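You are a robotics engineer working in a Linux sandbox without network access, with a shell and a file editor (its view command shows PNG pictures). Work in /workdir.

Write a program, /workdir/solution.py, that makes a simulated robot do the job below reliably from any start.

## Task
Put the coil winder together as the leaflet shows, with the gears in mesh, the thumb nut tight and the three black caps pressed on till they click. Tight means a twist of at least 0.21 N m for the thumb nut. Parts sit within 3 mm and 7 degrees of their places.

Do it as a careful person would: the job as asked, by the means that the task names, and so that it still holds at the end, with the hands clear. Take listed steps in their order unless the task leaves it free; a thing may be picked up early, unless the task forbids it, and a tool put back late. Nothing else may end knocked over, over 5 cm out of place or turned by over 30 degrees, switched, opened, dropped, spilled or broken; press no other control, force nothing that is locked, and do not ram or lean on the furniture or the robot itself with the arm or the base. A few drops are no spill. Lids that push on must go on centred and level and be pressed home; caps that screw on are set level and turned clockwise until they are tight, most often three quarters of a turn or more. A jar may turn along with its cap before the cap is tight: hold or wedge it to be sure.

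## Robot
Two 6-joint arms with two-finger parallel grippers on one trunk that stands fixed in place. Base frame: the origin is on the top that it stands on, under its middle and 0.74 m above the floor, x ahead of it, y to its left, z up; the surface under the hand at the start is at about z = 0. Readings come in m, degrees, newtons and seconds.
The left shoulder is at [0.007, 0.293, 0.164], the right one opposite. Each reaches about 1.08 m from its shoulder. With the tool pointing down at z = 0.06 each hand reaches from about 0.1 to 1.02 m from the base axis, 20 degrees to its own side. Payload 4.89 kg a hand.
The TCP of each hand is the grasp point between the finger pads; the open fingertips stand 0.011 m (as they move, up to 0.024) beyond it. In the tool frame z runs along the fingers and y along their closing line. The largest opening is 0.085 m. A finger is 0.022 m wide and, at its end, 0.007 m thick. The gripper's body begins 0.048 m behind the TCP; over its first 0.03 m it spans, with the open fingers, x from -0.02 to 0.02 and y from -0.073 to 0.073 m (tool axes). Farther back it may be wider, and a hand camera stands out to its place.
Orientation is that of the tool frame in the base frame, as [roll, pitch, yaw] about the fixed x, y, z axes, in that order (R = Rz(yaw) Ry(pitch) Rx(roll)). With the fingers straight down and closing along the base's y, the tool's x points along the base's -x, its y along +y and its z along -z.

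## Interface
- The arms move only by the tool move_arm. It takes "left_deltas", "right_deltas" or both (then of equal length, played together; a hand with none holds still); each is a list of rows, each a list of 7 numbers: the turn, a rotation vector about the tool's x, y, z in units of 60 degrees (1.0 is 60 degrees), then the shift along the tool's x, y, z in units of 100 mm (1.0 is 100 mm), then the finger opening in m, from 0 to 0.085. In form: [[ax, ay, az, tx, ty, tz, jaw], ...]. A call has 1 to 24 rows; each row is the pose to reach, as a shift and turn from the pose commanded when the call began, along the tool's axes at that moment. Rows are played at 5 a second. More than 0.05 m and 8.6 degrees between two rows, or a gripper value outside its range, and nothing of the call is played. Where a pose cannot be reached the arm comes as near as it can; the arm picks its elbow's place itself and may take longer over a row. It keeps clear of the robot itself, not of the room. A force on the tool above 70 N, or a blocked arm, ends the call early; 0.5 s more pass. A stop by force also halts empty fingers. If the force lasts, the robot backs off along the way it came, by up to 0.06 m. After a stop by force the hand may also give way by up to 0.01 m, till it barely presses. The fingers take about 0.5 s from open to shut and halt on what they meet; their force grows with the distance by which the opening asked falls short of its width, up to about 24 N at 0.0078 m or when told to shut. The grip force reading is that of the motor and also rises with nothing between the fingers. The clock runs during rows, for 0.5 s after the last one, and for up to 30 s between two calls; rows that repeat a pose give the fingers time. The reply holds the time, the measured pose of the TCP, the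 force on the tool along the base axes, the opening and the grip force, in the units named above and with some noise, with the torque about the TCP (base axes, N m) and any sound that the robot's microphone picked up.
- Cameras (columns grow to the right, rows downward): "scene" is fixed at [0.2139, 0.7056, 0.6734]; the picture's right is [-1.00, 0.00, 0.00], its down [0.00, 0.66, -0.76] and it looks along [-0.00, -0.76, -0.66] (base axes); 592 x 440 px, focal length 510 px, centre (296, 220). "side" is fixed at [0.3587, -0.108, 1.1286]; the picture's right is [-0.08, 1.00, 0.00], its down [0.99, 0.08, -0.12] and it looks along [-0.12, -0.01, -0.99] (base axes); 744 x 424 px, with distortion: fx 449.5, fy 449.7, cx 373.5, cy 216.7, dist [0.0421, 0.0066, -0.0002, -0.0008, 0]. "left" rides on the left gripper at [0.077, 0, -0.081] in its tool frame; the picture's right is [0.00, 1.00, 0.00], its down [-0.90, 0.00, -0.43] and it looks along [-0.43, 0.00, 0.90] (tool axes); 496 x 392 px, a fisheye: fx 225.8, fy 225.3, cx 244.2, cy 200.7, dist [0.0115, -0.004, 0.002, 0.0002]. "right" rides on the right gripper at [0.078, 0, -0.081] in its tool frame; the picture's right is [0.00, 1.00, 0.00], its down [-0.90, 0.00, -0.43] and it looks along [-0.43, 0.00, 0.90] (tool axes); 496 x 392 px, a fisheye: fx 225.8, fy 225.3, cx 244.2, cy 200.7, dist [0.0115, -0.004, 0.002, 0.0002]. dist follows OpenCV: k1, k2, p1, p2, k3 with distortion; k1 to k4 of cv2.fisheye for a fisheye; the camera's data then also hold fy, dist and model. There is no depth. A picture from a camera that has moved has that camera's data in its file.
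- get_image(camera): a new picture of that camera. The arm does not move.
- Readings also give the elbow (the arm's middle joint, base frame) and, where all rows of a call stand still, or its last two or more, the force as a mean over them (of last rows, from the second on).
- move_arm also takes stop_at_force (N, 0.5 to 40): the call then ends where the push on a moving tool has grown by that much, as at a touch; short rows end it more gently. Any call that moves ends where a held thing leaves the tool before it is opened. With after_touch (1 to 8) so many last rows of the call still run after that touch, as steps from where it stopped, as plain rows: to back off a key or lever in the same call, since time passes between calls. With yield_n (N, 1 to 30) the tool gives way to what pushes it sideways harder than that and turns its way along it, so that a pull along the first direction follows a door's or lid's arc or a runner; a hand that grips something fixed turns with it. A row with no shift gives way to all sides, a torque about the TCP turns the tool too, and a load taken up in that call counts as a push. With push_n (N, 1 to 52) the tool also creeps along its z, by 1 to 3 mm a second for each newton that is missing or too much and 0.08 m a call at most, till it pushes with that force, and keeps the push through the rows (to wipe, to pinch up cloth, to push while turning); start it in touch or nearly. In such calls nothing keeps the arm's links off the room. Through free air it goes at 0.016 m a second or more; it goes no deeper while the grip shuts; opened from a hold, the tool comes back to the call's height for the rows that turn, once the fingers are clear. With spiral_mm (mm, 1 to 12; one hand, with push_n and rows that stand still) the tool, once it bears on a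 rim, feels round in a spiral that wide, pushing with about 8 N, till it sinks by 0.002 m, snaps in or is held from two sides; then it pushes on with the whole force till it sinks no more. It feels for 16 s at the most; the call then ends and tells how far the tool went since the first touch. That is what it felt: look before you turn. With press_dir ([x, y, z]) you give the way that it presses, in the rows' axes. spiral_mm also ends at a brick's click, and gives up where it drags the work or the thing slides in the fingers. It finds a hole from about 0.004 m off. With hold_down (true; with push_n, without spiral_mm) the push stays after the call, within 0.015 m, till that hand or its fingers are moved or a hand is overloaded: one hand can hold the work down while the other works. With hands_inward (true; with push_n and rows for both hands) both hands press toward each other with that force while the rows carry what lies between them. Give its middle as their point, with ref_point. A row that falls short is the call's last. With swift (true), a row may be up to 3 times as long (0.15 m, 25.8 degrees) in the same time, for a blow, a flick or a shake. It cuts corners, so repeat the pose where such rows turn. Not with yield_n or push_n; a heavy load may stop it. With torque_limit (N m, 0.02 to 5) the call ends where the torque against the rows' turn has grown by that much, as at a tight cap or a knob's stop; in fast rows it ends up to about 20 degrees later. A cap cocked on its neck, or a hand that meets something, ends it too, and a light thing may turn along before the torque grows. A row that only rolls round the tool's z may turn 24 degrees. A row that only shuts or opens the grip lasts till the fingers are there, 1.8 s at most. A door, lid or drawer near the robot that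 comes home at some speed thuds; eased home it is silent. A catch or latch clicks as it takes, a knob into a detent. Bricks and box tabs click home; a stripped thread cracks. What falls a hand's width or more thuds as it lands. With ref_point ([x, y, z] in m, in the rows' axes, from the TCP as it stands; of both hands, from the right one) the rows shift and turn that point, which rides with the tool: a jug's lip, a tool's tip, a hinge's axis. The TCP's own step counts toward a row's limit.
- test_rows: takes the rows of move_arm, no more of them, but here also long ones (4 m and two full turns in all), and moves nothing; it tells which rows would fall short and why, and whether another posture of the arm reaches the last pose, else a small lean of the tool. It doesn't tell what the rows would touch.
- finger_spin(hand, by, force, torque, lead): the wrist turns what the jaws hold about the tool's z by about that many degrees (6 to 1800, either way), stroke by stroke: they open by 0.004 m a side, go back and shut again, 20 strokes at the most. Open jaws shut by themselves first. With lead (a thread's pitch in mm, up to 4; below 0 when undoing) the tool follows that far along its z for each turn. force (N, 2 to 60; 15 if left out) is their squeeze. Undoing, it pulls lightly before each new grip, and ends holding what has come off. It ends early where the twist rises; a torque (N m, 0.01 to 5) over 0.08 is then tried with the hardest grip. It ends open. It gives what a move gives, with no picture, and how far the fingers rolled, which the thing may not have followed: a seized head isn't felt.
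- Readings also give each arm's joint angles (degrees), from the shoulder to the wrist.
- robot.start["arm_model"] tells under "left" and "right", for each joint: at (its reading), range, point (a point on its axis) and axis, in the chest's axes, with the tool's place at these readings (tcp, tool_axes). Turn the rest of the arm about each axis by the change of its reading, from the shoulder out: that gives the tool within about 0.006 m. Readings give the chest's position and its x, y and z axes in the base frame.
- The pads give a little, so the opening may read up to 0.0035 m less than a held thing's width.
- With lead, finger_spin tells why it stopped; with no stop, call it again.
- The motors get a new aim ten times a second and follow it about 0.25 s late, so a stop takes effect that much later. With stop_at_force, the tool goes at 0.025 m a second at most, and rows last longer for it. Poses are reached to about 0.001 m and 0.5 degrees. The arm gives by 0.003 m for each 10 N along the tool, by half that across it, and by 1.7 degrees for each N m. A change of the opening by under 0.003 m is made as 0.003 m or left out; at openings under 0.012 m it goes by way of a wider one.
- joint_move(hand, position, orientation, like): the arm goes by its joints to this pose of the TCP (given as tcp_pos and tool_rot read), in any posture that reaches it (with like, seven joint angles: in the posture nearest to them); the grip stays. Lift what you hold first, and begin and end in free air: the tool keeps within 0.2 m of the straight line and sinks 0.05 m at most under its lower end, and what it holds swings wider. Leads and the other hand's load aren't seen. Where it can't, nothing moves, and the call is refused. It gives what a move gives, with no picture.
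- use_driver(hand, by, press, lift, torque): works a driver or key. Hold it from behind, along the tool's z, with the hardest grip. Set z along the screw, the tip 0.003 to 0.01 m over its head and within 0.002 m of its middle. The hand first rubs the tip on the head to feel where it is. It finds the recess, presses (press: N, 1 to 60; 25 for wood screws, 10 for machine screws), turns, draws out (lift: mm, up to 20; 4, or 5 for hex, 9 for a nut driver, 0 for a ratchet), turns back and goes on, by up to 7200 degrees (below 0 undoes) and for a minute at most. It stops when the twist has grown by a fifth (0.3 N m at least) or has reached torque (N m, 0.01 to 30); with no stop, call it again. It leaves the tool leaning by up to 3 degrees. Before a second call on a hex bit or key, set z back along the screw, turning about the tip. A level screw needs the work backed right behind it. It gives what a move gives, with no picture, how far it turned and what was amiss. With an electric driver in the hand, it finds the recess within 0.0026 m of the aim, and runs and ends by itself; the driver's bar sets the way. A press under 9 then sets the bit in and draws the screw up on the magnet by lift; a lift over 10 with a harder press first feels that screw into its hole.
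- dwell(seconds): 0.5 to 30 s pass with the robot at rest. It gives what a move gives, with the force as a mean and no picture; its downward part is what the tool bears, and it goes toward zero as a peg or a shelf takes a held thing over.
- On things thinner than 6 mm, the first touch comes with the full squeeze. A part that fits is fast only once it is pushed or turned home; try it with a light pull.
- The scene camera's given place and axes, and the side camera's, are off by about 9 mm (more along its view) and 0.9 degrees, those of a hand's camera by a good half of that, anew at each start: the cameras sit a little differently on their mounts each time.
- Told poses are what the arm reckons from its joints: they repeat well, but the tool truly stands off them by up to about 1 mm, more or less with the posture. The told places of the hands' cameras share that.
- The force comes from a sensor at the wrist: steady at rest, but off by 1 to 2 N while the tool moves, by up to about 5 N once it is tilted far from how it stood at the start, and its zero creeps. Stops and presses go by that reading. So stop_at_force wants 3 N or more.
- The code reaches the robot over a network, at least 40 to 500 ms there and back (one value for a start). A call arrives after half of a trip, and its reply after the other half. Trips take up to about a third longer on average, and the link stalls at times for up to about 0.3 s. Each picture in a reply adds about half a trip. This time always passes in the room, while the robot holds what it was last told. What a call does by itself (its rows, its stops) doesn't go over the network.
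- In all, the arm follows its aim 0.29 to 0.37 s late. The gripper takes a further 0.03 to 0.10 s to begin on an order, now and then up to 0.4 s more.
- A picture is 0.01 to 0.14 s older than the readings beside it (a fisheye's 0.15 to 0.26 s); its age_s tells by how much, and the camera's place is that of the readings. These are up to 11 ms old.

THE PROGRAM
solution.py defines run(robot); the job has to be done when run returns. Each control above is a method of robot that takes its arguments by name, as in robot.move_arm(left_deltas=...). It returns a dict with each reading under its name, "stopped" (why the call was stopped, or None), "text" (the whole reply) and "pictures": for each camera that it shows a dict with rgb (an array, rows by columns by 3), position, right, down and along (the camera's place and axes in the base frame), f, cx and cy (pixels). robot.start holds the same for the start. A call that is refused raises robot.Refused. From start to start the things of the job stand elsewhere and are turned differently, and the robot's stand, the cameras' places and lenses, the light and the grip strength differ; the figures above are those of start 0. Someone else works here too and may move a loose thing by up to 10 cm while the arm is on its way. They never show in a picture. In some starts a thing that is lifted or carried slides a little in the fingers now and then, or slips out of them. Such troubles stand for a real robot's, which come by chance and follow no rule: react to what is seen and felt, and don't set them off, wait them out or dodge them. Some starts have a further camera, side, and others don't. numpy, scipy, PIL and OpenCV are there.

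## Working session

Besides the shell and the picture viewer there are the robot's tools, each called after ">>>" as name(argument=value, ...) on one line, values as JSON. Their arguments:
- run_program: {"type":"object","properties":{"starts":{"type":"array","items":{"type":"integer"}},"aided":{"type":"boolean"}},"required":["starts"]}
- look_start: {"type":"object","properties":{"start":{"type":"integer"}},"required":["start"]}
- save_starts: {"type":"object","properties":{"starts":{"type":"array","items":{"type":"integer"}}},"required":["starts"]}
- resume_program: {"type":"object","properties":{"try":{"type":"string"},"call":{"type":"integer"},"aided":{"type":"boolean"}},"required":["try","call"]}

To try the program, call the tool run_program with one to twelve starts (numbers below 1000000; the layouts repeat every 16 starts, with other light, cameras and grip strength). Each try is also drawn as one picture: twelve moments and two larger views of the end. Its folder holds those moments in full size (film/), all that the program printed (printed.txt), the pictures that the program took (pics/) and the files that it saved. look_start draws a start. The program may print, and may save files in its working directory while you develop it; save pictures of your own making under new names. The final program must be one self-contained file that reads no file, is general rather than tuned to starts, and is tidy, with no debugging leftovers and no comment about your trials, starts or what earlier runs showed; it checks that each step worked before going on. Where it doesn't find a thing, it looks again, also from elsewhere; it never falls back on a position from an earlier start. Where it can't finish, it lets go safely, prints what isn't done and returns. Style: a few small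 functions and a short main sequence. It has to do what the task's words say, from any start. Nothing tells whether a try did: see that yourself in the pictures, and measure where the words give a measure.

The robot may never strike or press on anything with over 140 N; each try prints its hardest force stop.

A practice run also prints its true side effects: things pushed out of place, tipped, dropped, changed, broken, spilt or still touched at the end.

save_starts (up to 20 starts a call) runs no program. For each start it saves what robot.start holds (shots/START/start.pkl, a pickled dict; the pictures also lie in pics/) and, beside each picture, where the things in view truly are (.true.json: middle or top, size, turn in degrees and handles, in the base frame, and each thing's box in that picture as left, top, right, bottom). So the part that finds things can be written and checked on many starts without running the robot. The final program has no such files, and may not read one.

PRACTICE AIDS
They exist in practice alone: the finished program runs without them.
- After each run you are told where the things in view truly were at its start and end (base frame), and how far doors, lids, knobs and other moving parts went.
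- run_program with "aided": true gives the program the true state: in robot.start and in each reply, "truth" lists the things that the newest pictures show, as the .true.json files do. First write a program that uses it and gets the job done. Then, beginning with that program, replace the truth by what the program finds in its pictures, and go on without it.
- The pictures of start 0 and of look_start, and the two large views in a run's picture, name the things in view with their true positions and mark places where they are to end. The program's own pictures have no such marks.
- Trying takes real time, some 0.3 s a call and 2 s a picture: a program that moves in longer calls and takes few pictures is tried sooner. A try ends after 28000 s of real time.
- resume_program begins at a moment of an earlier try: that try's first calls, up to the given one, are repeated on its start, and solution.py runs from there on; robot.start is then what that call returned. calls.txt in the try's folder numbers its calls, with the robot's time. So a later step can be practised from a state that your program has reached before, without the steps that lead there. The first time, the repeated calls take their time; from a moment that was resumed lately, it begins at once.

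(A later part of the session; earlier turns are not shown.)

```bash
cd /workdir/dev; ls; wc -l p*.py spy.py; cat p1_head.py p2_view.py p3_hand.py
```

```text
ba.py
ba2.py
ba3.py
build.sh
cal0.pkl
cal7.pkl
common.py
e1.py
e2.py
e3.py
e4.py
e5.py
e6.py
e7.py
e8.py
geo.py
kin.py
lib0.py
lib1.py
notes.sh
p1_head.py
p2_view.py
p3_hand.py
p4_base.py
p5_parts.py
p6_pick.py
p7_fit.py
prof.py
show.py
spy.py
t1.py
t10.py
t11.py
t12.py
t13.py
t2.py
t3.py
t4.py
t5.py
t6.py
t7.py
t8.py
t9.py
walls.py
   41 p1_head.py
  129 p2_view.py
  124 p3_hand.py
   62 p4_base.py
  125 p5_parts.py
  181 p6_pick.py
  167 p7_fit.py
   24 prof.py
   60 spy.py
  913 total
"""Assembles the coil winder in the order of its leaflet. Lengths in metres, angles in degrees."""
from dataclasses import dataclass

import cv2
import numpy as np
from scipy.ndimage import map_coordinates
from scipy.optimize import least_squares
from scipy.spatial.transform import Rotation

UP = np.array([0.0, 0.0, 1.0])
OPEN = 0.085
CLEAR = 0.135                     # height of the TCP at which an empty hand clears all the work


class Trouble(Exception):
    """A step did not work out."""


def turn(yaw):
    return Rotation.from_euler("z", yaw, degrees=True)


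def heading(yaw):
    return np.array([np.cos(np.radians(yaw)), np.sin(np.radians(yaw)), 0.0])


def bearing(vector):
    return np.degrees(np.arctan2(vector[1], vector[0]))


def wrap(angle, period=360.0):
    return (angle + period / 2) % period - period / 2


def at_height(point, z):
    return np.array([point[0], point[1], z])


def apart(a, b):
    return np.hypot(a[0] - b[0], a[1] - b[1])



# ---------------------------------------------------------------- pictures

LENS = np.array([0.0, -0.0346, -0.1062])      # the lens as seen from the TCP, along the camera's axes


class View:
    """A picture of a hand's fisheye camera, whose place follows from the TCP and the camera's mount."""

    def __init__(self, picture, tcp, mount):
        self.rgb = picture["rgb"].astype(np.float32)
        self.focal = np.array([picture["f"], picture["fy"]])
        self.middle = np.array([picture["cx"], picture["cy"]])
        self.bend = np.r_[np.asarray(picture["dist"])[::-1], 1.0]
        self.tcp = tcp
        self.told_axes = Rotation.from_matrix(np.array([picture[k] for k in ("right", "down", "along")]).T)
        self.remount(mount)

    def remount(self, mount):
        self.place = self.tcp + self.told_axes.apply(LENS + mount[:3])
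        self.axes = (self.told_axes * Rotation.from_rotvec(mount[3:6])).as_matrix()

    def pixels(self, points):
        q = (points - self.place) @ self.axes
        across = np.hypot(q[..., 0], q[..., 1]) + 1e-12
        angle = np.arctan2(across, q[..., 2])
        return self.middle + self.focal * q[..., :2] * (angle * np.polyval(self.bend, angle ** 2) / across)[..., None]

    def free(self, pixels):
        """Which pixels lie in the picture, clear of the open gripper."""
        x, y = np.moveaxis((pixels - self.middle) / self.focal, -1, 0)
        return (np.hypot(x, y) < 1.03) & (pixels[..., 1] > 4) & ((y < 0.08) | ((abs(x) < 0.26) & (y < 0.55)))

    def colours(self, pixels):
        where = [pixels[..., 1], pixels[..., 0]]
        return np.stack([map_coordinates(self.rgb[..., c], where, order=1, mode="nearest") for c in range(3)], -1)

    def plan(self, centre, half, step):
        """The level plane through centre as seen from above: its points, colours and what is in sight."""
        ticks = np.arange(-round(half / step), round(half / step) + 1) * step
        points = centre + np.stack([*np.meshgrid(ticks, ticks), np.zeros((len(ticks),) * 2)], -1)
        pixels = self.pixels(points)
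        return points, self.colours(pixels), self.free(pixels)

    def edges(self, points, tangents, reach):
        """The sharpest change of colour within reach pixels across each point of an outline."""
        start = self.pixels(points)
        along = self.pixels(points + 1e-4 * tangents) - start
        normals = along[:, ::-1] * [1, -1] / np.linalg.norm(along, axis=1)[:, None]
        steps = np.arange(-reach - 1.0, reach + 1.01, 0.25)
        line = self.colours(start[:, None] + steps[:, None] * normals[:, None])
        change = np.linalg.norm(line[:, 6:] - line[:, :-6], axis=2)
        steps = steps[3:-3]
        best = np.clip(change.argmax(1), 1, len(steps) - 2)
        before, peak, after = (change[np.arange(len(best)), best + k] for k in (-1, 0, 1))
        shift = steps[best] + 0.125 * (before - after) / np.minimum(before - 2 * peak + after, -1e-6)
        found = (peak > 7) & (peak >= np.maximum(before, after)) & self.free(start)
        return start + shift[:, None] * normals, normals, found

    def misfit(self, points, edges):
        pixels, normals, found = edges
        return ((self.pixels(points) - pixels) * normals).sum(1)[found]


def circle(radius, z, count=48):
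    angles = np.arange(count) * 2 * np.pi / count
    out = np.stack([np.cos(angles), np.sin(angles), 0 * angles], 1)
    return radius * out + z * UP, np.cross(UP, out)


def line(a, b, z, count):
    a, b = at_height(a, z), at_height(b, z)
    return np.linspace(a, b, count), np.tile((b - a) / np.linalg.norm(b - a), (count, 1))


def joined(outlines):
    return tuple(np.concatenate(parts) for parts in zip(*outlines))


def placed(outline, pose):
    """An outline (points and tangents) put at a pose: x, y, z and yaw."""
    return turn(pose[3]).apply(outline[0]) + pose[:3], turn(pose[3]).apply(outline[1])


def edge_field(colours, seen, blur):
    """The direction of the edge at each point as a complex number of twice its angle; near 0 without an edge."""
    smooth = cv2.GaussianBlur(colours, (0, 0), blur)
    slope = cv2.Sobel(smooth, cv2.CV_32F, 1, 0) + 1j * cv2.Sobel(smooth, cv2.CV_32F, 0, 1)
    field = (slope ** 2).sum(2)
    return seen * field / (abs(field) + (40.0 / blur) ** 2)


def outline_match(field, outline, step):
    """How well an outline, put down at each point of a plan, lies along the edges there (1 at best)."""
    points, tangents = outline
    cells = np.round(points[:, :2] / step).astype(int)
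    half = abs(cells).max()
    kernel = np.zeros((2 * half + 1,) * 2, complex)
    np.add.at(kernel, (cells[:, 1] + half, cells[:, 0] + half), -(tangents[:, 0] + 1j * tangents[:, 1]) ** 2)
    return sum(cv2.filter2D(part(field).astype(np.float32), -1, part(kernel).astype(np.float32),
                            borderType=cv2.BORDER_CONSTANT) for part in (np.real, np.imag)) / len(points)


def search(view, outline, foot, half, yaws, step):
    """The pose near foot at which an outline lies best along the edges of a picture."""
    level = foot + np.median(outline[0][:, 2]) * UP
    points, colours, seen = view.plan(level, half + 1.5 * abs(outline[0][:, :2]).max(), step)
    field = edge_field(colours, seen, 1.5)
    near = abs(points - level).max(2) <= half
    scores = []
    for yaw in yaws:
        marks, tangents = placed(outline, np.r_[foot, yaw])
        rays = marks - view.place
        marks = view.place + rays * (level[2] - view.place[2]) / rays[:, 2:]
        scores.append(np.where(near, outline_match(field, (marks - level, tangents), step), -1.0))
    which, row, column = np.unravel_index(np.argmax(scores), np.shape(scores))
    return np.r_[points[row, column, :2], foot[2], yaws[which]]


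def settle(view, outline, pose, reaches, doubt):
    """Slides an outline onto the edges near it, by about doubt; gives its pose, the edges and the share that fits."""
    shift = np.zeros(4)
    for reach in reaches:
        edges = view.edges(*placed(outline, pose + shift * doubt), reach)
        shift = least_squares(lambda s: np.r_[view.misfit(placed(outline, pose + s * doubt)[0], edges), 0.5 * s],
                              shift, loss="cauchy", f_scale=reach / 6, max_nfev=12).x
    pose = pose + shift * doubt
    return pose, edges, np.sum(abs(view.misfit(placed(outline, pose)[0], edges)) < 0.8) / len(outline[0])


# ---------------------------------------------------------------- hands

def tool(yaw, lean=0.0):
    """Fingers down with the camera behind them as seen along yaw; lean swings the wrist that way."""
    return Rotation.from_euler("ZY", [yaw, 180.0 + lean], degrees=True)


def fingertips(opening):
    """How far the fingertips stand beyond the TCP."""
    return 0.011 + 0.93 * (np.sqrt(0.05715 ** 2 - (opening / 2 - 0.0049) ** 2) - 0.04304)


class Hand:
    def __init__(self, robot, side):
        self.robot, self.side = robot, side
        self.root = at_height(robot.start["arm_model"][side]["point"][0], 0.0)
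        self.outward = np.sign(self.root[1])
        self.mount = np.zeros(6)      # correction to the told place of its camera
        self.base = None              # pose of the winder's base as this hand finds it
        self.spot = None              # a free spot on the bench
        self.part = None              # what it holds
        self.load = np.zeros(3)       # the foot of that part in the tool frame
        self.jaw = OPEN
        self.clicks = 0
        self.read(robot.start)

    def read(self, reply):
        self.text = reply["text"]
        self.clicks += "snap" in self.text or "click" in self.text
        self.pos = np.array(reply[self.side + "_tcp_pos"], float)
        self.rot = Rotation.from_euler("xyz", reply[self.side + "_tool_rot"], degrees=True)
        self.width = reply[self.side + "_gripper_width"]
        joints = reply[self.side + "_joint angles"]
        wound = self.outward * (joints[6] - joints[0])
        self.yaw = wound + wrap(bearing(self.rot.apply([0, 1, 0])) - 90.0 - wound)
        self.lean = -np.degrees(np.arcsin(self.rot.apply(UP) @ heading(self.yaw)))
        return reply["stopped"]

    @property
    def foot(self):
        return self.pos + self.rot.apply(self.load)

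    def on_base(self, place):
        return self.base[:3] + turn(self.base[3]).apply(place)

    def rows(self, poses):
        """Poses given in the base frame, as the robot takes them."""
        back = self.rot.inv()
        rows = [[*(back * rot).as_rotvec(degrees=True) / 60, *back.apply(pos - self.pos) * 10, self.jaw]
                for pos, rot in poses]
        return {self.side + "_deltas": np.array(rows).tolist()}

    def play(self, poses, **options):
        return self.read(self.robot.move_arm(**self.rows(poses), **options))

    def move(self, pos, yaw=None, lean=0.0, pace=1.0, **options):
        """Goes along a straight line; tells why it was stopped, if it was."""
        goal = np.r_[pos, self.yaw if yaw is None else yaw, lean]
        for _ in range(5):
            start = np.r_[self.pos, self.yaw, self.lean]
            way = goal - start
            count = int(max(np.linalg.norm(way[:3]) / 0.035, np.linalg.norm(way[3:]) / 8.0) / pace) + 1
            marks = start + way * np.minimum(np.arange(1, count + 2) / count, 1)[:24, None]
            stopped = self.play([(m[:3], tool(*m[3:])) for m in marks], **options)
            if stopped or count < 24:
                break
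        return stopped

    def go(self, pos, yaw=None, lean=0.0):
        """A move through free air, which has to arrive."""
        stopped = self.move(pos, yaw, lean)
        if stopped or np.linalg.norm(self.pos - pos) > 0.02:
            raise Trouble(stopped or f"a place is out of the {self.side} hand's reach")

    def rise(self, z):
        if self.pos[2] < z - 0.003:
            self.go(at_height(self.pos, z), lean=self.lean)

    def travel(self, pos, yaw, lean=0.0, height=CLEAR):
        """Goes to the given height, across, and up or down to pos."""
        height = max(height, min(pos[2], self.pos[2]))
        if abs(self.pos[2] - height) > 0.003:
            self.go(at_height(self.pos, height), lean=self.lean)
        if lean > self.lean + 5:
            self.go(self.pos, yaw, lean)
        self.go(at_height(pos, height), yaw, lean)
        if abs(pos[2] - height) > 0.003:
            self.go(pos, yaw, lean)

    def still(self, rows=3, **options):
        return self.play([(self.pos, self.rot)] * rows, **options)

    def grip(self, opening):
        self.jaw = float(np.clip(opening, 0.0, OPEN))
        return self.still()

    def look(self):
        return View(self.robot.get_image(camera=self.side)["pictures"][self.side], self.pos, self.mount)

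    def park(self):
        self.jaw = OPEN
        self.travel(np.array([0.37, 0.025 + 0.315 * self.outward, 0.30]), 0.0)

    def can_reach(self, pos, yaw, lean):
        """Not where the arm folds up on itself, swings its elbow out beyond its own foot or runs out of twist."""
        back = -tool(yaw, lean).apply(UP)
        wrist = pos + 0.242 * back - self.root
        reach = np.hypot(*wrist[:2])
        if not 0.256 < reach < 0.8:
            return False
        ahead = heading(bearing(wrist) + self.outward * np.degrees(np.arcsin(0.134 / reach)))
        tilt = np.arctan2(back @ ahead, back[2])
        out, up = wrist @ ahead - 0.1 * np.cos(tilt), wrist[2] - 0.164 + 0.1 * np.sin(tilt)
        span = np.hypot(out, up)
        rise = np.arctan2(up, out) + np.arccos(min((0.425 ** 2 + span ** 2 - 0.392 ** 2) / (0.85 * span), 1.0))
        return self.outward * 0.425 * np.cos(rise) * ahead[1] < 0.058 and abs(yaw - bearing(ahead)) < 160

    def may_go(self, marks):
        """Asks the robot whether the hand would get through these positions, yaws and leans."""
        path = np.array([np.r_[self.pos, self.yaw, self.lean], *marks])
        steps = np.concatenate([np.linspace(a, b, 4)[1:] for a, b in zip(path, path[1:])])
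        return "fall short" not in self.robot.test_rows(**self.rows([(m[:3], tool(*m[3:])) for m in steps]))["text"]
```

```bash
cd /workdir/dev; cat p4_base.py p5_parts.py
```

```text
# ---------------------------------------------------------------- the base of the winder

DECK = 0.014


def base_outline():
    """Edges of the base plate, its label and its washers; x runs from the spool to the crank."""
    length, width, z = 0.1344, 0.0543, 0.012
    return joined([line((-0.125, width), (0.125, width), z, 40), line((-0.125, -width), (0.015, -width), z, 24),
                   line((0.103, -width), (0.127, -width), z, 6), line((0.03, -0.0385), (0.09, -0.0385), DECK, 12),
                   *(line((x, 0.018 * s), (x, 0.05 * s), z, 8) for x in (-length, length) for s in (-1, 1)),
                   *(line((x, -0.049), (x, -0.0415), DECK, 3) for x in (0.025, 0.0955))])


def base_edges(view, around, half, yaws):
    """The base as one picture shows it: its pose and edges, or None."""
    pose = search(view, base_outline(), at_height(around, 0.0), half, yaws, 0.002)
    pose, edges, share = settle(view, base_outline(), pose, (7, 4, 2), [0.01, 0.01, 0.01, 3.0])
    return (pose, edges) if share > 0.35 else None


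def calibrate(views, sightings):
    """The camera's mount and the base's pose that agree best with all pictures."""
    points = base_outline()
    start = np.r_[np.zeros(6), sightings[0][0][[0, 1, 3]]]

    def misfit(x):
        there = placed(points, [x[6], x[7], 0.0, x[8]])[0]
        for view in views:
            view.remount(x[:6])
        return np.concatenate([view.misfit(there, seen[1]) for view, seen in zip(views, sightings)] + [20 * x[:6]])

    for loss, scale in (("soft_l1", 1.0), ("cauchy", 0.3)):
        fit = least_squares(misfit, start, loss=loss, f_scale=scale, x_scale=[1e-3] * 8 + [0.3], max_nfev=30)
        start = fit.x
    return fit.x[:6], np.array([fit.x[6], fit.x[7], 0.0, fit.x[8]]), np.median(abs(fit.fun))


def find_base(hand):
    """Finds the base, and from pictures of it how this hand's camera sits on its mount."""
    for x, y in ((0.38, 0.0), (0.38, 0.12), (0.38, -0.12)):
        hand.travel(np.array([x, y, 0.30]), 0.0)
        views = [hand.look()]
        sightings = [base_edges(views[0], (x - 0.08, y), 0.16, np.arange(-130.0, -49.0, 2.0))]
        if sightings[0] is None:
            continue
        rough = sightings[0][0]
        near, far = -0.095 * hand.outward, 0.03 * hand.outward
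        for along, yaw in ((far, -90), (near, -90), (near, 0), (far, 0), (far, 90), (near, 90)):
            hand.travel(at_height(rough, 0.0) + turn(rough[3]).apply([along, 0.03 * (yaw == 0), CLEAR]), yaw)
            view = hand.look()
            sighting = base_edges(view, rough, 0.03, rough[3] + np.array([-2.0, 0.0, 2.0]))
            if sighting:
                views.append(view)
                sightings.append(sighting)
        mount, base, misfit = calibrate(views, sightings)
        if len(views) >= 5 and misfit < 0.5:
            hand.mount, hand.base = mount, base
            return
    raise Trouble("the base was not found")


# ---------------------------------------------------------------- the parts

TRAY = 0.004
PAINTS = {
    "red": lambda r, g, b: r > 1.9 * g,
    "yellow": lambda r, g, b: (r > 0.95 * g) & (r < 1.6 * g) & (b < 0.88 * g) & (r > 80),
    "brass": lambda r, g, b: (r > 0.95 * g) & (r < 1.6 * g) & ((b < 0.88 * g) | (g > 215)) & (r > 80),
    "pink": lambda r, g, b: (r > 0.97 * g) & (r < 1.6 * g) & (b > 0.92 * g) & (b < 1.2 * g) & (r > 150),
    "white": lambda r, g, b: (abs(r - g) < 0.11 * g) & (abs(b - g) < 0.13 * g) & (g > 85),
    "black": lambda r, g, b: (r + b > 1.89 * g) & (r < 1.25 * g) & (b < 130),
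    "blue": lambda r, g, b: (r < 0.92 * g) & (b > 1.08 * g),
    "ground": lambda r, g, b: r < 0.9 * g,
}


@dataclass
class Part:
    name: str
    paint: str
    radius: float                 # of the face that shows from above
    face: float                   # height of that face above the part's foot
    rims: tuple                   # its sharp edges
    width: float                  # where the fingers take it
    tips: float                   # height of the fingertips above its foot
    lobes: tuple = None           # number, radius and height of its teeth or corners
    skirt: tuple = None           # edges at its foot, which show only from their own side


def rims(*circles):
    return joined([circle(radius, z, round(radius * 2000) + 12) for radius, z in circles])


def square(half, z):
    corners = [half * np.sqrt(2) * heading(yaw) for yaw in range(0, 361, 90)]
    return joined([line(0.9 * a + 0.1 * b, 0.1 * a + 0.9 * b, z, 14) for a, b in zip(corners, corners[1:])])


HUB = rims((0.0097, 0.02), (0.0043, 0.02))
PAD = Part("brake pad", "red", 0.02, 0.008, rims((0.0198, 0.008), (0.0047, 0.008)), 0.04, 0.0015)
SPOOL = Part("spool", "black", 0.027, 0.04, rims((0.0267, 0.04), (0.005, 0.04)), 0.054, 0.022)
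PLATE = Part("pressure plate", "yellow", 0.016, 0.008, rims((0.0156, 0.008), (0.0047, 0.008)), 0.032, 0.0015)
NUT = Part("thumb nut", "white", 0.015, 0.016, rims((0.0147, 0.016), (0.0045, 0.016)), 0.03, 0.004)
PULLEY = Part("guide pulley", "pink", 0.017, 0.014, rims((0.0171, 0.014), (0.0044, 0.014)), 0.034, 0.0015)
PINION = Part("chuck pinion", "brass", 0.008, 0.036, rims((0.008, 0.036), (0.0034, 0.036)), 0.016, 0.018,
              (12, 0.012, 0.01))
IDLER = Part("idler gear", "white", 0.018, 0.012, HUB, 0.02, 0.0115, (18, 0.018, 0.01))
CRANK = Part("crank gear", "yellow", 0.026, 0.012, HUB, 0.056, 0.002, (26, 0.026, 0.01))
CAP = Part("cap", "black", 0.0085, 0.014, rims((0.0084, 0.0138)), 0.017, 0.003, skirt=rims((0.0083, 0.0)))
MANDREL = Part("mandrel", "black", 0.007, 0.0265, rims((0.0068, 0.0265)), 0.014, 0.017, skirt=rims((0.0068, 0.0145)))
HOLDER = Part("holder", "black", 0.024, 0.018, square(0.0238, 0.018), 0.048, 0.0, (4, 0.029, 0.018),
              square(0.0238, 0.0))


def painted(colours, paint):
    return PAINTS[paint](*np.moveaxis(colours, -1, 0))


def ring(view, centre, radius, z):
    return view.colours(view.pixels(circle(radius, z, 360)[0] + centre[:3]))


def phase(view, part, foot):
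    """The bearing of one of the part's teeth or corners."""
    if not part.lobes:
        return 0.0
    count, radius, z = part.lobes
    within, across, beyond = (ring(view, foot, share * radius, z) for share in (0.78, 1.0, 1.3))
    return -np.degrees(np.angle(np.fft.fft(across @ np.median(within - beyond, 0))[count])) / count


def handle(view, foot):
    """The bearing of the crank's black handle."""
    dark = [painted(ring(view, foot, 0.018, z), "black") for z in (0.014, 0.022, 0.03, 0.038)]
    return np.degrees(np.angle(np.prod(dark, 0) @ np.exp(1j * np.radians(np.arange(360)))))


def patches(view, part, centre, half, step):
    """Where a patch of the part's size and colour lies near centre, and how well it stands out."""
    points, colours, seen = view.plan(centre + part.face * UP, half + 0.05, step)
    ticks = np.arange(-round(0.05 / step), round(0.05 / step) + 1) * step
    out = np.hypot(*np.meshgrid(ticks, ticks))
    inside = (out < part.radius) & (out >= (0.0 if part is CAP else 0.004))
    around = abs(out - 1.2 * part.radius - 0.007) < 0.004
    score = cv2.filter2D((painted(colours, part.paint) & seen).astype(np.float32), -1,
                         inside / inside.sum() - around / around.sum())
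    score *= seen & (abs(points - centre)[..., :2].max(2) <= half)
    for _ in range(12):
        best = np.unravel_index(score.argmax(), score.shape)
        if score[best] < 0.35:
            return
        yield at_height(points[best], centre[2]), score[best]
        score[np.linalg.norm(points - points[best], axis=2) < 1.8 * part.radius] = 0.0


def outline_of(view, part, pose):
    """The edges of a part that show in this view."""
    if part.skirt is None:
        return part.rims
    points, tangents = placed(part.skirt, pose)
    sight = (view.place - points) / np.linalg.norm(view.place - points, axis=1)[:, None]
    facing = (np.cross(tangents, UP) * sight).sum(1) > 0.1
    return joined([part.rims, (part.skirt[0][facing], part.skirt[1][facing])])


def measure(view, part, foot, reach, doubt):
    """The pose of a part that stands within reach of foot, and the share of its edges that is found there."""
    yaw = phase(view, part, foot)
    outline = outline_of(view, part, np.r_[foot, yaw])
    pose = search(view, outline, foot, reach, yaw + np.array([0, -5, 5] if part is HOLDER else [0]), 0.0007)
    pose, _, share = settle(view, outline, pose, (2.5, 2, 1.5), [*doubt, 2.0])
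    return np.r_[pose[:3], phase(view, part, pose)], share


def loose(view, part, centre, half, step):
    """Likely places of a loose part near centre, each with its merit (1 at best), the likeliest first."""
    found = []
    for foot, stands_out in patches(view, part, at_height(centre, TRAY), half, step):
        if painted(ring(view, foot, part.radius + 0.03, 0.0), "ground").mean() < 0.55:
            continue
        in_tray = painted(ring(view, foot, 1.2 * part.radius + 0.008, 0.0), "blue").mean() > 0.4
        pose, share = measure(view, part, at_height(foot, TRAY * in_tray), 0.009, (0.004, 0.004, 0.00001))
        found.append((pose, share * stands_out))
    return sorted(found, key=lambda sight: -sight[1])
```

```bash
cd /workdir/dev; cat p6_pick.py p7_fit.py
```

```text
# ---------------------------------------------------------------- finding and taking parts

LIFT = 0.06


def free_spot(hand, view):
    """A bare spot in front of the base that the hand reaches upright."""
    spots = [hand.on_base([u * hand.outward, -0.115, 0.0]) for u in (-0.03, 0.0, 0.03, -0.06, 0.06, 0.09)]

    def bare(spot):
        _, colours, seen = view.plan(spot, 0.045, 0.002)
        return np.mean(seen & painted(colours, "ground") & ~painted(colours, "blue"))

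    return max((spot for spot in spots if hand.can_reach(at_height(spot, CLEAR), 0.0, 0.0)),
               key=lambda spot: min(bare(spot), 0.99))


def outlooks(hand, part):
    """Pictures of the bench from one place after another."""
    side = 0.025 + 0.315 * hand.outward
    places = [(0.37, side, 0.0), (0.40, hand.base[1], 0.0), (0.37, side, 90.0), (0.37, side, -90.0),
              (0.40, hand.base[1], 90.0), (0.40, hand.base[1], -90.0)]
    hand.jaw = OPEN
    for x, y, yaw in places[1:] if part is HOLDER else places:
        hand.travel(np.array([x, y, 0.30]), yaw)
        view = hand.look()
        if yaw == 0.0:
            hand.spot = free_spot(hand, view)
        yield view


def off_base(hand, view, part, pose):
    """Is this a part of its own, rather than something that stands on the base?"""
    face = pose[:3] + part.face * UP
    for z in (DECK, 0.04, 0.07, 0.094):
        seen = face + (view.place - face) * (z - face[2]) / (view.place[2] - face[2])
        u, v, _ = turn(-hand.base[3]).apply(seen - hand.base[:3])
        if abs(u) < 0.14 and abs(v) < (0.055 if z == DECK else 0.03):
            return False
    return True


def candidates(hand, part):
    """Places where the part seems to lie: clear sightings at once, doubtful ones after all outlooks."""
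    doubtful = []
    for view in outlooks(hand, part):
        found = [sight for sight in loose(view, part, view.place, 0.3, 0.002) if off_base(hand, view, part, sight[0])]
        note("outlook", [(p[:3].round(3).tolist(), round(m, 2)) for p, m in found[:3]])
        if found and found[0][1] > 0.42:
            yield found.pop(0)[0]
        doubtful += found
    for pose, merit in sorted(doubtful, key=lambda sight: -sight[1])[:3]:
        if merit > 0.3:
            yield pose


def grasp_pose(part, foot, yaw, lean):
    """Where the TCP has to be; a leaning finger takes the part near its lowest corner."""
    aside = 0.008 * min(lean / 30.0, 1.0)
    contact = foot[:3] + (part.tips + (0.011 - aside) * np.sin(np.radians(lean))) * UP
    return contact + tool(yaw, lean).apply([aside, 0.0, -fingertips(part.width)])


def approaches(hand, foot):
    """The yaws and leans with which the hand can take a part here, the handiest first."""
    outward = bearing(foot[:3] - hand.root)
    for lean in range(0, 45, 4):
        for aside in sorted(range(-90, 91, 15), key=abs):
            if hand.can_reach(at_height(foot, 0.1 if lean else CLEAR), outward + aside, lean):
                yield outward + aside, lean


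def first_free(hand, part, foot, options):
    """The first of these yaws and leans with which the arm stays clear of the robot."""
    for yaw, lean in options:
        grasp = grasp_pose(part, foot, yaw, lean)
        above = grasp - LIFT * tool(yaw, lean).apply(UP)
        if hand.may_go([[*pos, yaw, lean] for pos in (above, grasp, grasp + LIFT * UP)]):
            return yaw, lean
        note("not free", round(yaw), lean)
    raise Trouble(f"the {part.name} lies out of reach")


def clutter(view, part, foot, yaw):
    """How far the places for the two fingers are from plain ground."""
    out, along = np.meshgrid(part.width / 2 + np.arange(0.004, 0.016, 0.002), np.arange(-0.012, 0.013, 0.002))
    worst = 0.0
    for side in (-1, 1):
        points = foot[:3] + part.tips * UP + np.multiply.outer(side * out, heading(yaw + 90))
        colours = view.colours(view.pixels(points + np.multiply.outer(along, heading(yaw))))
        worst = max(worst, 1.0 - painted(colours, "ground").mean() + colours.std((0, 1)).max() / 60)
    return worst


def hover(hand, part, pose):
    """Goes over a part and looks again, following it if it has moved; gives its pose and the picture, or None."""
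    for _ in range(3):
        hand.jaw = OPEN
        yaw, lean = first_free(hand, part, pose, approaches(hand, pose))
        above = grasp_pose(part, pose, yaw, lean) - LIFT * tool(yaw, lean).apply(UP)
        hand.travel(above, yaw, lean, height=0.11 if lean else CLEAR)
        view = hand.look()
        found = loose(view, part, pose, 0.11, 0.0012)
        note("hover", [(p[:3].round(4).tolist(), round(m, 2)) for p, m in found[:3]])
        found = [p for p, merit in found if merit > 0.45 and off_base(hand, view, part, p)]
        if not found:
            break
        aim, pose = pose, min(found, key=lambda p: apart(p, pose))
        if apart(aim, pose) < 0.012:
            return pose, view
    back_out(hand)


def back_out(hand):
    """Comes upright and clear of everything, away from the arm's foot."""
    hand.rise(0.1)
    if hand.lean > 2:
        hand.go(np.array([0.37, 0.025 + 0.315 * hand.outward, CLEAR]), lean=hand.lean)
    hand.go(at_height(hand.pos, max(hand.pos[2], CLEAR)))


def take(hand, part, foot, yaw, lean):
    hand.jaw = min(part.width + 0.014, OPEN)
    grasp = grasp_pose(part, foot, yaw, lean)
    hand.go(grasp - 0.045 * tool(yaw, lean).apply(UP), yaw, lean)
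    if hand.move(grasp, yaw, lean, stop_at_force=5):
        raise Trouble(f"the fingers met something beside the {part.name}")
    hand.grip(0.0365 if part is PAD else part.width - 0.01)
    if abs(hand.width - part.width) > 0.0045:
        raise Trouble(f"the {part.name} is not in the hand")
    hand.part, hand.load = part, hand.rot.inv().apply(foot[:3] - hand.pos) * [1, 0, 1]


def release(hand):
    hand.grip(hand.width + 0.014)
    hand.part, hand.load = None, np.zeros(3)
    hand.rise(hand.pos[2] + LIFT)


def put_down(hand):
    """Sets what the hand holds on the free spot."""
    yaw, lean = (-60.0 * hand.outward, hand.lean) if hand.lean > 2 else (hand.yaw, 0.0)
    hand.travel(hand.spot - tool(yaw, lean).apply(hand.load) + 0.02 * UP, yaw, lean, height=0.1 if lean else CLEAR)
    hand.move(hand.pos - 0.024 * UP, yaw, lean, stop_at_force=3)
    release(hand)
    hand.go(at_height(hand.pos, CLEAR))


def grasp_angles(hand, part, pose, view):
    """The yaw and lean for a grasp; the crank is taken with its handle in line with the camera."""
    options = list(approaches(hand, pose))
    if part is CRANK and options[0][1] == 0:
        towards = handle(view, pose)
        return min(((towards + 180 * k, 0) for k in range(-2, 3)), key=lambda option: abs(option[0] - options[0][0]))
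    options.sort(key=lambda option: max(clutter(view, part, pose, option[0]), 0.45) + 0.02 * option[1]
                 + 0.001 * abs(option[0] - hand.yaw))
    return first_free(hand, part, pose, options)


def pick(hand, part):
    """Finds the part and takes it with the hand upright, setting it down in between if it lies too near the arm."""
    sought = HOLDER if part is MANDREL else part
    for pose in candidates(hand, sought):
        for _ in range(2):
            sight = hover(hand, sought, pose)
            if not sight:
                break
            pose, view = sight
            if part is MANDREL:
                take(hand, part, at_height(pose, 0.004), hand.yaw, 0.0)
                return
            yaw, lean = grasp_angles(hand, part, pose, view)
            take(hand, part, pose, yaw, lean)
            hand.askew = wrap(handle(view, pose) - yaw) if part is CRANK else 180.0
            if not lean:
                return
            put_down(hand)
            pose = hand.spot
    raise Trouble(f"the {part.name} was not found")


# ---------------------------------------------------------------- fitting parts

SPOOL_POST = (-0.0976, 0.0, 0.088)            # tips of the posts on the base
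PULLEY_POST = (-0.0356, -0.022, 0.059)
PINION_POST = (0.0162, 0.0, 0.030)
IDLER_POST = (0.0467, 0.0, 0.046)
CRANK_POST = (0.0912, 0.0, 0.046)
CHUCK = (0.0162, 0.0, 0.0518)


@dataclass
class Step:
    part: Part
    post: tuple
    seat: float                   # height of the part's foot once it is set on
    finish: object = None         # what has to be done to it then


def over(hand, step, z, yaw):
    """Where the TCP has to be for the held part's foot to stand over its post at this height."""
    return at_height(hand.on_base(step.post), z) - tool(yaw).apply(hand.load)


def check_hold(hand):
    """Measures how the part sits in the fingers."""
    view = hand.look()
    pose, share = measure(view, hand.part, hand.foot, 0.006, (0.003, 0.003, 0.003))
    note("in hand", (hand.rot.inv().apply(pose[:3] - hand.foot) * 1e3).round(1), round(share, 2))


def line_up(hand, step):
    yaw = wrap(hand.base[3] - hand.askew)
    hand.travel(over(hand, step, step.post[2] + 0.012, yaw), yaw)
    check_hold(hand)


def lower(hand, step):
    """Slides the held part down its post, feeling for the bore and for the gaps between teeth."""
    yaw = hand.yaw

    def sink():
        goal = over(hand, step, step.seat - 0.003, hand.yaw)
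        hand.move(at_height(goal, max(goal[2], step.post[2] - 0.045)), stop_at_force=4)
        note("foot", round(hand.foot[2], 4), "seat", step.seat)

    sink()
    if hand.foot[2] > max(step.post[2] - 0.005, step.seat + 0.0015):
        hand.still(push_n=8, spiral_mm=4)
        note("foot", round(hand.foot[2], 4))
    if step.part in (IDLER, CRANK):
        for aside in (20, -20, 25, -25, 25, -25):
            if hand.foot[2] > step.seat + 0.007:
                hand.move(hand.pos, yaw + aside, pace=0.35, push_n=3)
                note("foot", round(hand.foot[2], 4))
        sink()
        if step.part is CRANK:
            hand.move(over(hand, step, hand.foot[2] + 0.0005, yaw), yaw, pace=0.5)
    release(hand)


def on_post(hand, step):
    """The height of the part's foot on its post, or None if it is not there."""
    part = step.part
    hand.jaw = OPEN
    above = hand.on_base(step.post) + (0.045 + 0.02 * (part in (SPOOL, MANDREL))) * UP
    hand.travel(at_height(above, max(above[2], 0.11)), hand.base[3] + 180, height=0.11 if apart(above, hand.pos) < 0.01 else CLEAR)
    view = hand.look()
    sights = []
    for z in np.arange(step.seat - 0.008 * (part is NUT), step.post[2] + 0.001, 0.003):
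        foot = np.r_[above[:2], z, 0.0]
        pose, _, share = settle(view, outline_of(view, part, foot), foot, (2.5, 1.5), (0.0005, 0.0005, 0.002, 0.001))
        sights.append((share * painted(ring(view, pose, 0.7 * part.radius, part.face), part.paint).mean(), pose[2]))
    merit, z = max(sights)
    note("on post", round(merit, 2), round(z, 4), "seat", step.seat)
    return z if merit > 0.22 else None


def tighten(hand, step):
    """Spins the nut down its thread until the wrist feels the twist."""
    take(hand, NUT, at_height(hand.on_base(step.post), on_post(hand, step)), hand.yaw, 0.0)
    hand.part, hand.jaw = None, NUT.width + 0.014
    for _ in range(6):
        stopped = hand.read(hand.robot.finger_spin(hand=hand.side, by=1800, force=24, torque=0.3, lead=1.5))
        if stopped:
            break
        hand.move(at_height(hand.on_base(step.post), hand.pos[2]))
    release(hand)
    if "torque asked" not in str(stopped) or (on_post(hand, step) or 1.0) > 0.0805:
        raise Trouble("the thumb nut is not tight")


def press(hand, step):
    """Presses the cap with shut fingertips, harder and harder until it clicks."""
    hand.grip(0.0)
    top = at_height(hand.on_base(step.post), step.seat + CAP.face + fingertips(0.0))
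    hand.go(top + 0.012 * UP)
    hand.move(top - 0.004 * UP, stop_at_force=3)
    note("cap top off", round(hand.pos[2] - top[2], 4))
    for force in (15, 30, 48):
        if not hand.clicks:
            hand.still(7, push_n=force)
    note("cap top off", round(hand.pos[2] - top[2], 4), hand.clicks)
    hand.rise(hand.pos[2] + LIFT)
    if not hand.clicks:
        raise Trouble("the cap did not click")


STEPS = [Step(PAD, SPOOL_POST, 0.014), Step(SPOOL, SPOOL_POST, 0.022), Step(PAD, SPOOL_POST, 0.062),
         Step(PLATE, SPOOL_POST, 0.070), Step(NUT, SPOOL_POST, 0.0854, tighten),
         Step(PULLEY, PULLEY_POST, 0.035), Step(PINION, PINION_POST, 0.0158),
         Step(IDLER, IDLER_POST, 0.0158), Step(CRANK, CRANK_POST, 0.0158),
         Step(CAP, PULLEY_POST, 0.051, press), Step(CAP, IDLER_POST, 0.0385, press), Step(CAP, CRANK_POST, 0.0385, press),
         Step(MANDREL, CHUCK, 0.037)]


def recover(hand):
    if hand.part and hand.width > hand.jaw + 0.002:
        put_down(hand)
    else:
        release(hand)
        back_out(hand)


def fit(hand, step):
    hand.clicks = 0
    height = None
    for attempt in range(6):
        try:
            if attempt:
                height = on_post(hand, step)
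            if height is None:
                pick(hand, step.part)
                line_up(hand, step)
                lower(hand, step)
            elif height > step.seat + 0.0075:
                take(hand, step.part, at_height(hand.on_base(step.post), height), hand.yaw, 0.0)
                lower(hand, step)
            else:
                return step.finish and step.finish(hand, step)
        except Trouble as trouble:
            print(f"{step.part.name}: {trouble}")
            note("TROUBLE", step.part.name, trouble)
            recover(hand)
    raise Trouble(f"the {step.part.name} could not be fitted")


def run(robot):
    left, right = Hand(robot, "left"), Hand(robot, "right")
    left.park()
    right.park()
    for hand in (right, left):
        find_base(hand)
        note(hand.side, hand.mount, hand.base)
        hand.park()
    for step in STEPS:
        robot.tag = step.part.name
        note("STEP", step.part.name)
        if step.part is PINION:
            left.park()
        try:
            fit(left if step.part in (PAD, SPOOL, PLATE, NUT, PULLEY) else right, step)
        except Trouble as trouble:
            print("not done:", trouble)
            note("GAVE UP", trouble)
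    right.park()
```

```bash
cd /workdir/dev; cat spy.py common.py notes.sh build.sh; ls /workdir/runs /workdir/runs/013* | head -60
```

```text
import pickle, time as _time
np.set_printoptions(suppress=True, linewidth=200, precision=4)
_LOG = open('log.txt', 'w')
def note(*a):
    print('#', *a, file=_LOG, flush=True)
class Spy:
    def __init__(self, robot):
        self.r, self.start, self.Refused, self.n, self.truth, self.hands, self.tag = robot, robot.start, robot.Refused, 0, {}, {}, ''
    def __getattr__(self, name):
        f = getattr(self.r, name)
        def call(**k):
            import sys
            self.n += 1
            fr = sys._getframe(1); who = []
            while fr and fr.f_code.co_name not in ('run', 'job', 'main'):
                if fr.f_code.co_name not in ('play', '_hand_play', 'move', 'go', 'still', '<listcomp>', '<genexpr>', '<lambda>'): who.append(fr.f_code.co_name)
                fr = fr.f_back
            r = f(**k)
            side = k.get('camera') or k.get('hand') or ('left' if 'left_deltas' in k else 'right' if 'right_deltas' in k else self.side)
            self.side = side
            opts = {a: b for a, b in k.items() if 'deltas' not in a and a not in ('camera', 'hand')}
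            if name == 'get_image':
                h = self.hands.get(side)
                pickle.dump(dict(pic=r['pictures'][side], p=h.pos, R=h.rot.as_matrix(), truth=r.get('truth'), w=h.width, mount=h.mount, side=side, base=h.base, load=h.load, who=who, tag=self.tag), open(f'{self.n:03d}.pkl', 'wb'))
                new = []
                for t in r.get('truth') or []:
                    key = (t['name'], tuple(t['centre']), t['tilt'])
                    if key not in self.truth and self.truth: new.append(f"{t['name']} {[round(c*1e3) for c in t['centre']]} yaw {t['yaw']} tilt {t['tilt']}")
                for t in r.get('truth') or []: self.truth[t['name'], tuple(t['centre']), t['tilt']] = 1
                print(f"{self.n} {side[0]} LOOK {'<'.join(who[1:3])} {'; '.join(new)}", file=_LOG, flush=True)
            elif name != 'test_rows':
                extra = ' '.join(l for l in r['text'].split('\n') if not l.startswith(('left_', 'right_', 'chest', 'time_s', 'head pan', 'left joints', 'right joints')))
                import re
                extra = re.sub(r'hardest press of base, trunk or arm so far: \d+ N stops so far: \d+', '', extra)
                e = r[side + '_tool_rot']; R = Rotation.from_euler('xyz', e, degrees=True)
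                print(f"{self.n} {side[0]} {r['time_s']:.0f}s {'<'.join(who[:2])} {name if name != 'move_arm' else ''}{opts or ''} p={(np.array(r[side + '_tcp_pos']) * 1e3).round(1)} y={wrap(bearing(R.apply([0, 1, 0])) - 90):.1f} t={np.degrees(np.arccos(min(1, -R.apply(UP)[2]))):.1f} F={r[side + '_contact_force']} Tz={r[side + '_ft_torque'][2]} w={r[side + '_gripper_width'] * 1e3:.1f} g={r[side + '_gripper_force']} {extra.replace('the commanded pose', '').replace('the force on the tool changed by as much as was asked;  now lies on the row', 'FORCE').replace(chr(39) + 's line, as far along as the tool got', '')[:400]}", file=_LOG, flush=True)
            return r
        return call
def _elbow(h, pos, rot):
    back = -rot.apply(UP); wrist = pos + 0.242 * back - h.root; reach = np.hypot(*wrist[:2])
    ahead = heading(bearing(wrist) + h.outward * np.degrees(np.arcsin(min(1, 0.134 / reach))))
    tilt = np.arctan2(back @ ahead, back[2])
    out, up = wrist @ ahead - 0.1 * np.cos(tilt), wrist[2] - 0.164 + 0.1 * np.sin(tilt)
    span = np.hypot(out, up)
    return h.outward * 0.425 * np.cos(np.arctan2(up, out) + np.arccos(min((0.425 ** 2 + span ** 2 - 0.392 ** 2) / (0.85 * span), 1.0))) * ahead[1]
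_play = Hand.play
def _hand_play(self, poses, **o):
    e = max(_elbow(self, *p) for p in poses)
    if e > 0.062 and self.side == 'right': note('ELBOW', round(e, 3), self.robot.n + 1)
    return _play(self, poses, **o)
Hand.play = _hand_play
_init = Hand.__init__
def _hand_init(self, robot, side):
    _init(self, robot, side); robot.hands[side] = self
Hand.__init__ = _hand_init
_run = run
def run(robot):
    _run(Spy(robot))
import sys,pickle,json,glob,os,time; sys.path.insert(0,'/workdir/dev')
from show import *
np.set_printoptions(suppress=True,precision=4,linewidth=200)
STARTS=[1,2,3,4,5,6,8,9,10,11,13,15]
def use(*names):
    g=sys._getframe(1).f_globals
    for f in names or ('p1_head','p2_view','p3_hand','p4_base','p5_parts'): exec(compile(open(f'/workdir/dev/{f}.py').read(),f,'exec'),g)
def crop(d,v,c,h=60,k=2):
    px=v.pixels(np.asarray(c,float)).round().astype(int)
    im=np.pad(d['pic']['rgb'],((h,h),(h,h),(0,0)))[px[1]:px[1]+2*h,px[0]:px[0]+2*h][::-1,::-1]
    return cv2.resize(im,None,fx=k,fy=k,interpolation=cv2.INTER_CUBIC)
def viewof(d,mount=None):
    return sys._getframe(1).f_globals['View'](d['pic'],d['p'],d['mount'] if mount is None else mount)
def overlay(d,v,c,outlines,h=40,k=6,col=(0,255,0)):
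    px=v.pixels(np.asarray(c,float)).round().astype(int)
    im=np.pad(d['pic']['rgb'],((h,h),(h,h),(0,0)))[px[1]:px[1]+2*h,px[0]:px[0]+2*h]
    im=cv2.resize(im,None,fx=k,fy=k,interpolation=cv2.INTER_CUBIC)
    for P in outlines:
        for q in (v.pixels(P)-px+h+0.5)*k: cv2.circle(im,(int(q[0]),int(q[1])),1,col,-1)
    return im[::-1,::-1]
def truth(d,name): return [t for t in d['truth'] if t['name']==name]
#!/bin/bash
# notes.sh run-folder : the notes of a try, one line a step
grep -v "^# outlook\|^# hover\|^# clutter" $1/log.txt | grep -h "^#\|heard\|leant\|left the\|blocked\|out of reach" | sed -E 's/^([0-9]+) . [0-9]+s .*(heard: [a-z, ]+|leant.*N|left the tool|blocked|out of reach).*/# @\1 \2/; s/np.float64//g; s/np.float32//g; s/seat 0.[0-9]+//' | tr -d '\n' | sed 's/# STEP/\n/g; s/# /|/g; s/  */ /g; s/, /,/g'; echo
#!/bin/bash
cd /workdir/dev; cat p1_head.py p2_view.py p3_hand.py p4_base.py p5_parts.py p6_pick.py "$@" > ../solution.py; python -m pyflakes ../solution.py 2>/dev/null; python -c "import ast;ast.parse(open('/workdir/solution.py').read())"
/workdir/runs:
002_start0
003_start0
004_start0
005_start0
006_start0
007_start1
007_start10
007_start11
007_start13
007_start15
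007_start2
007_start3
007_start4
007_start5
007_start6
007_start8
007_start9
008_start1
009_start1
009_start10
010_start1
010_start10
011_start10
012_start0
012_start1
012_start10
012_start4
013_start10
013_start11
013_start17
013_start2
013_start26
013_start3
013_start33
013_start5
013_start6
013_start7
013_start8
013_start9

/workdir/runs/013_start10:
006.pkl
009.pkl
011.pkl
013.pkl
015.pkl
017.pkl
019.pkl
023.pkl
026.pkl
028.pkl
030.pkl
032.pkl
034.pkl
036.pkl
040.pkl
045.pkl
053.pkl
060.pkl
```

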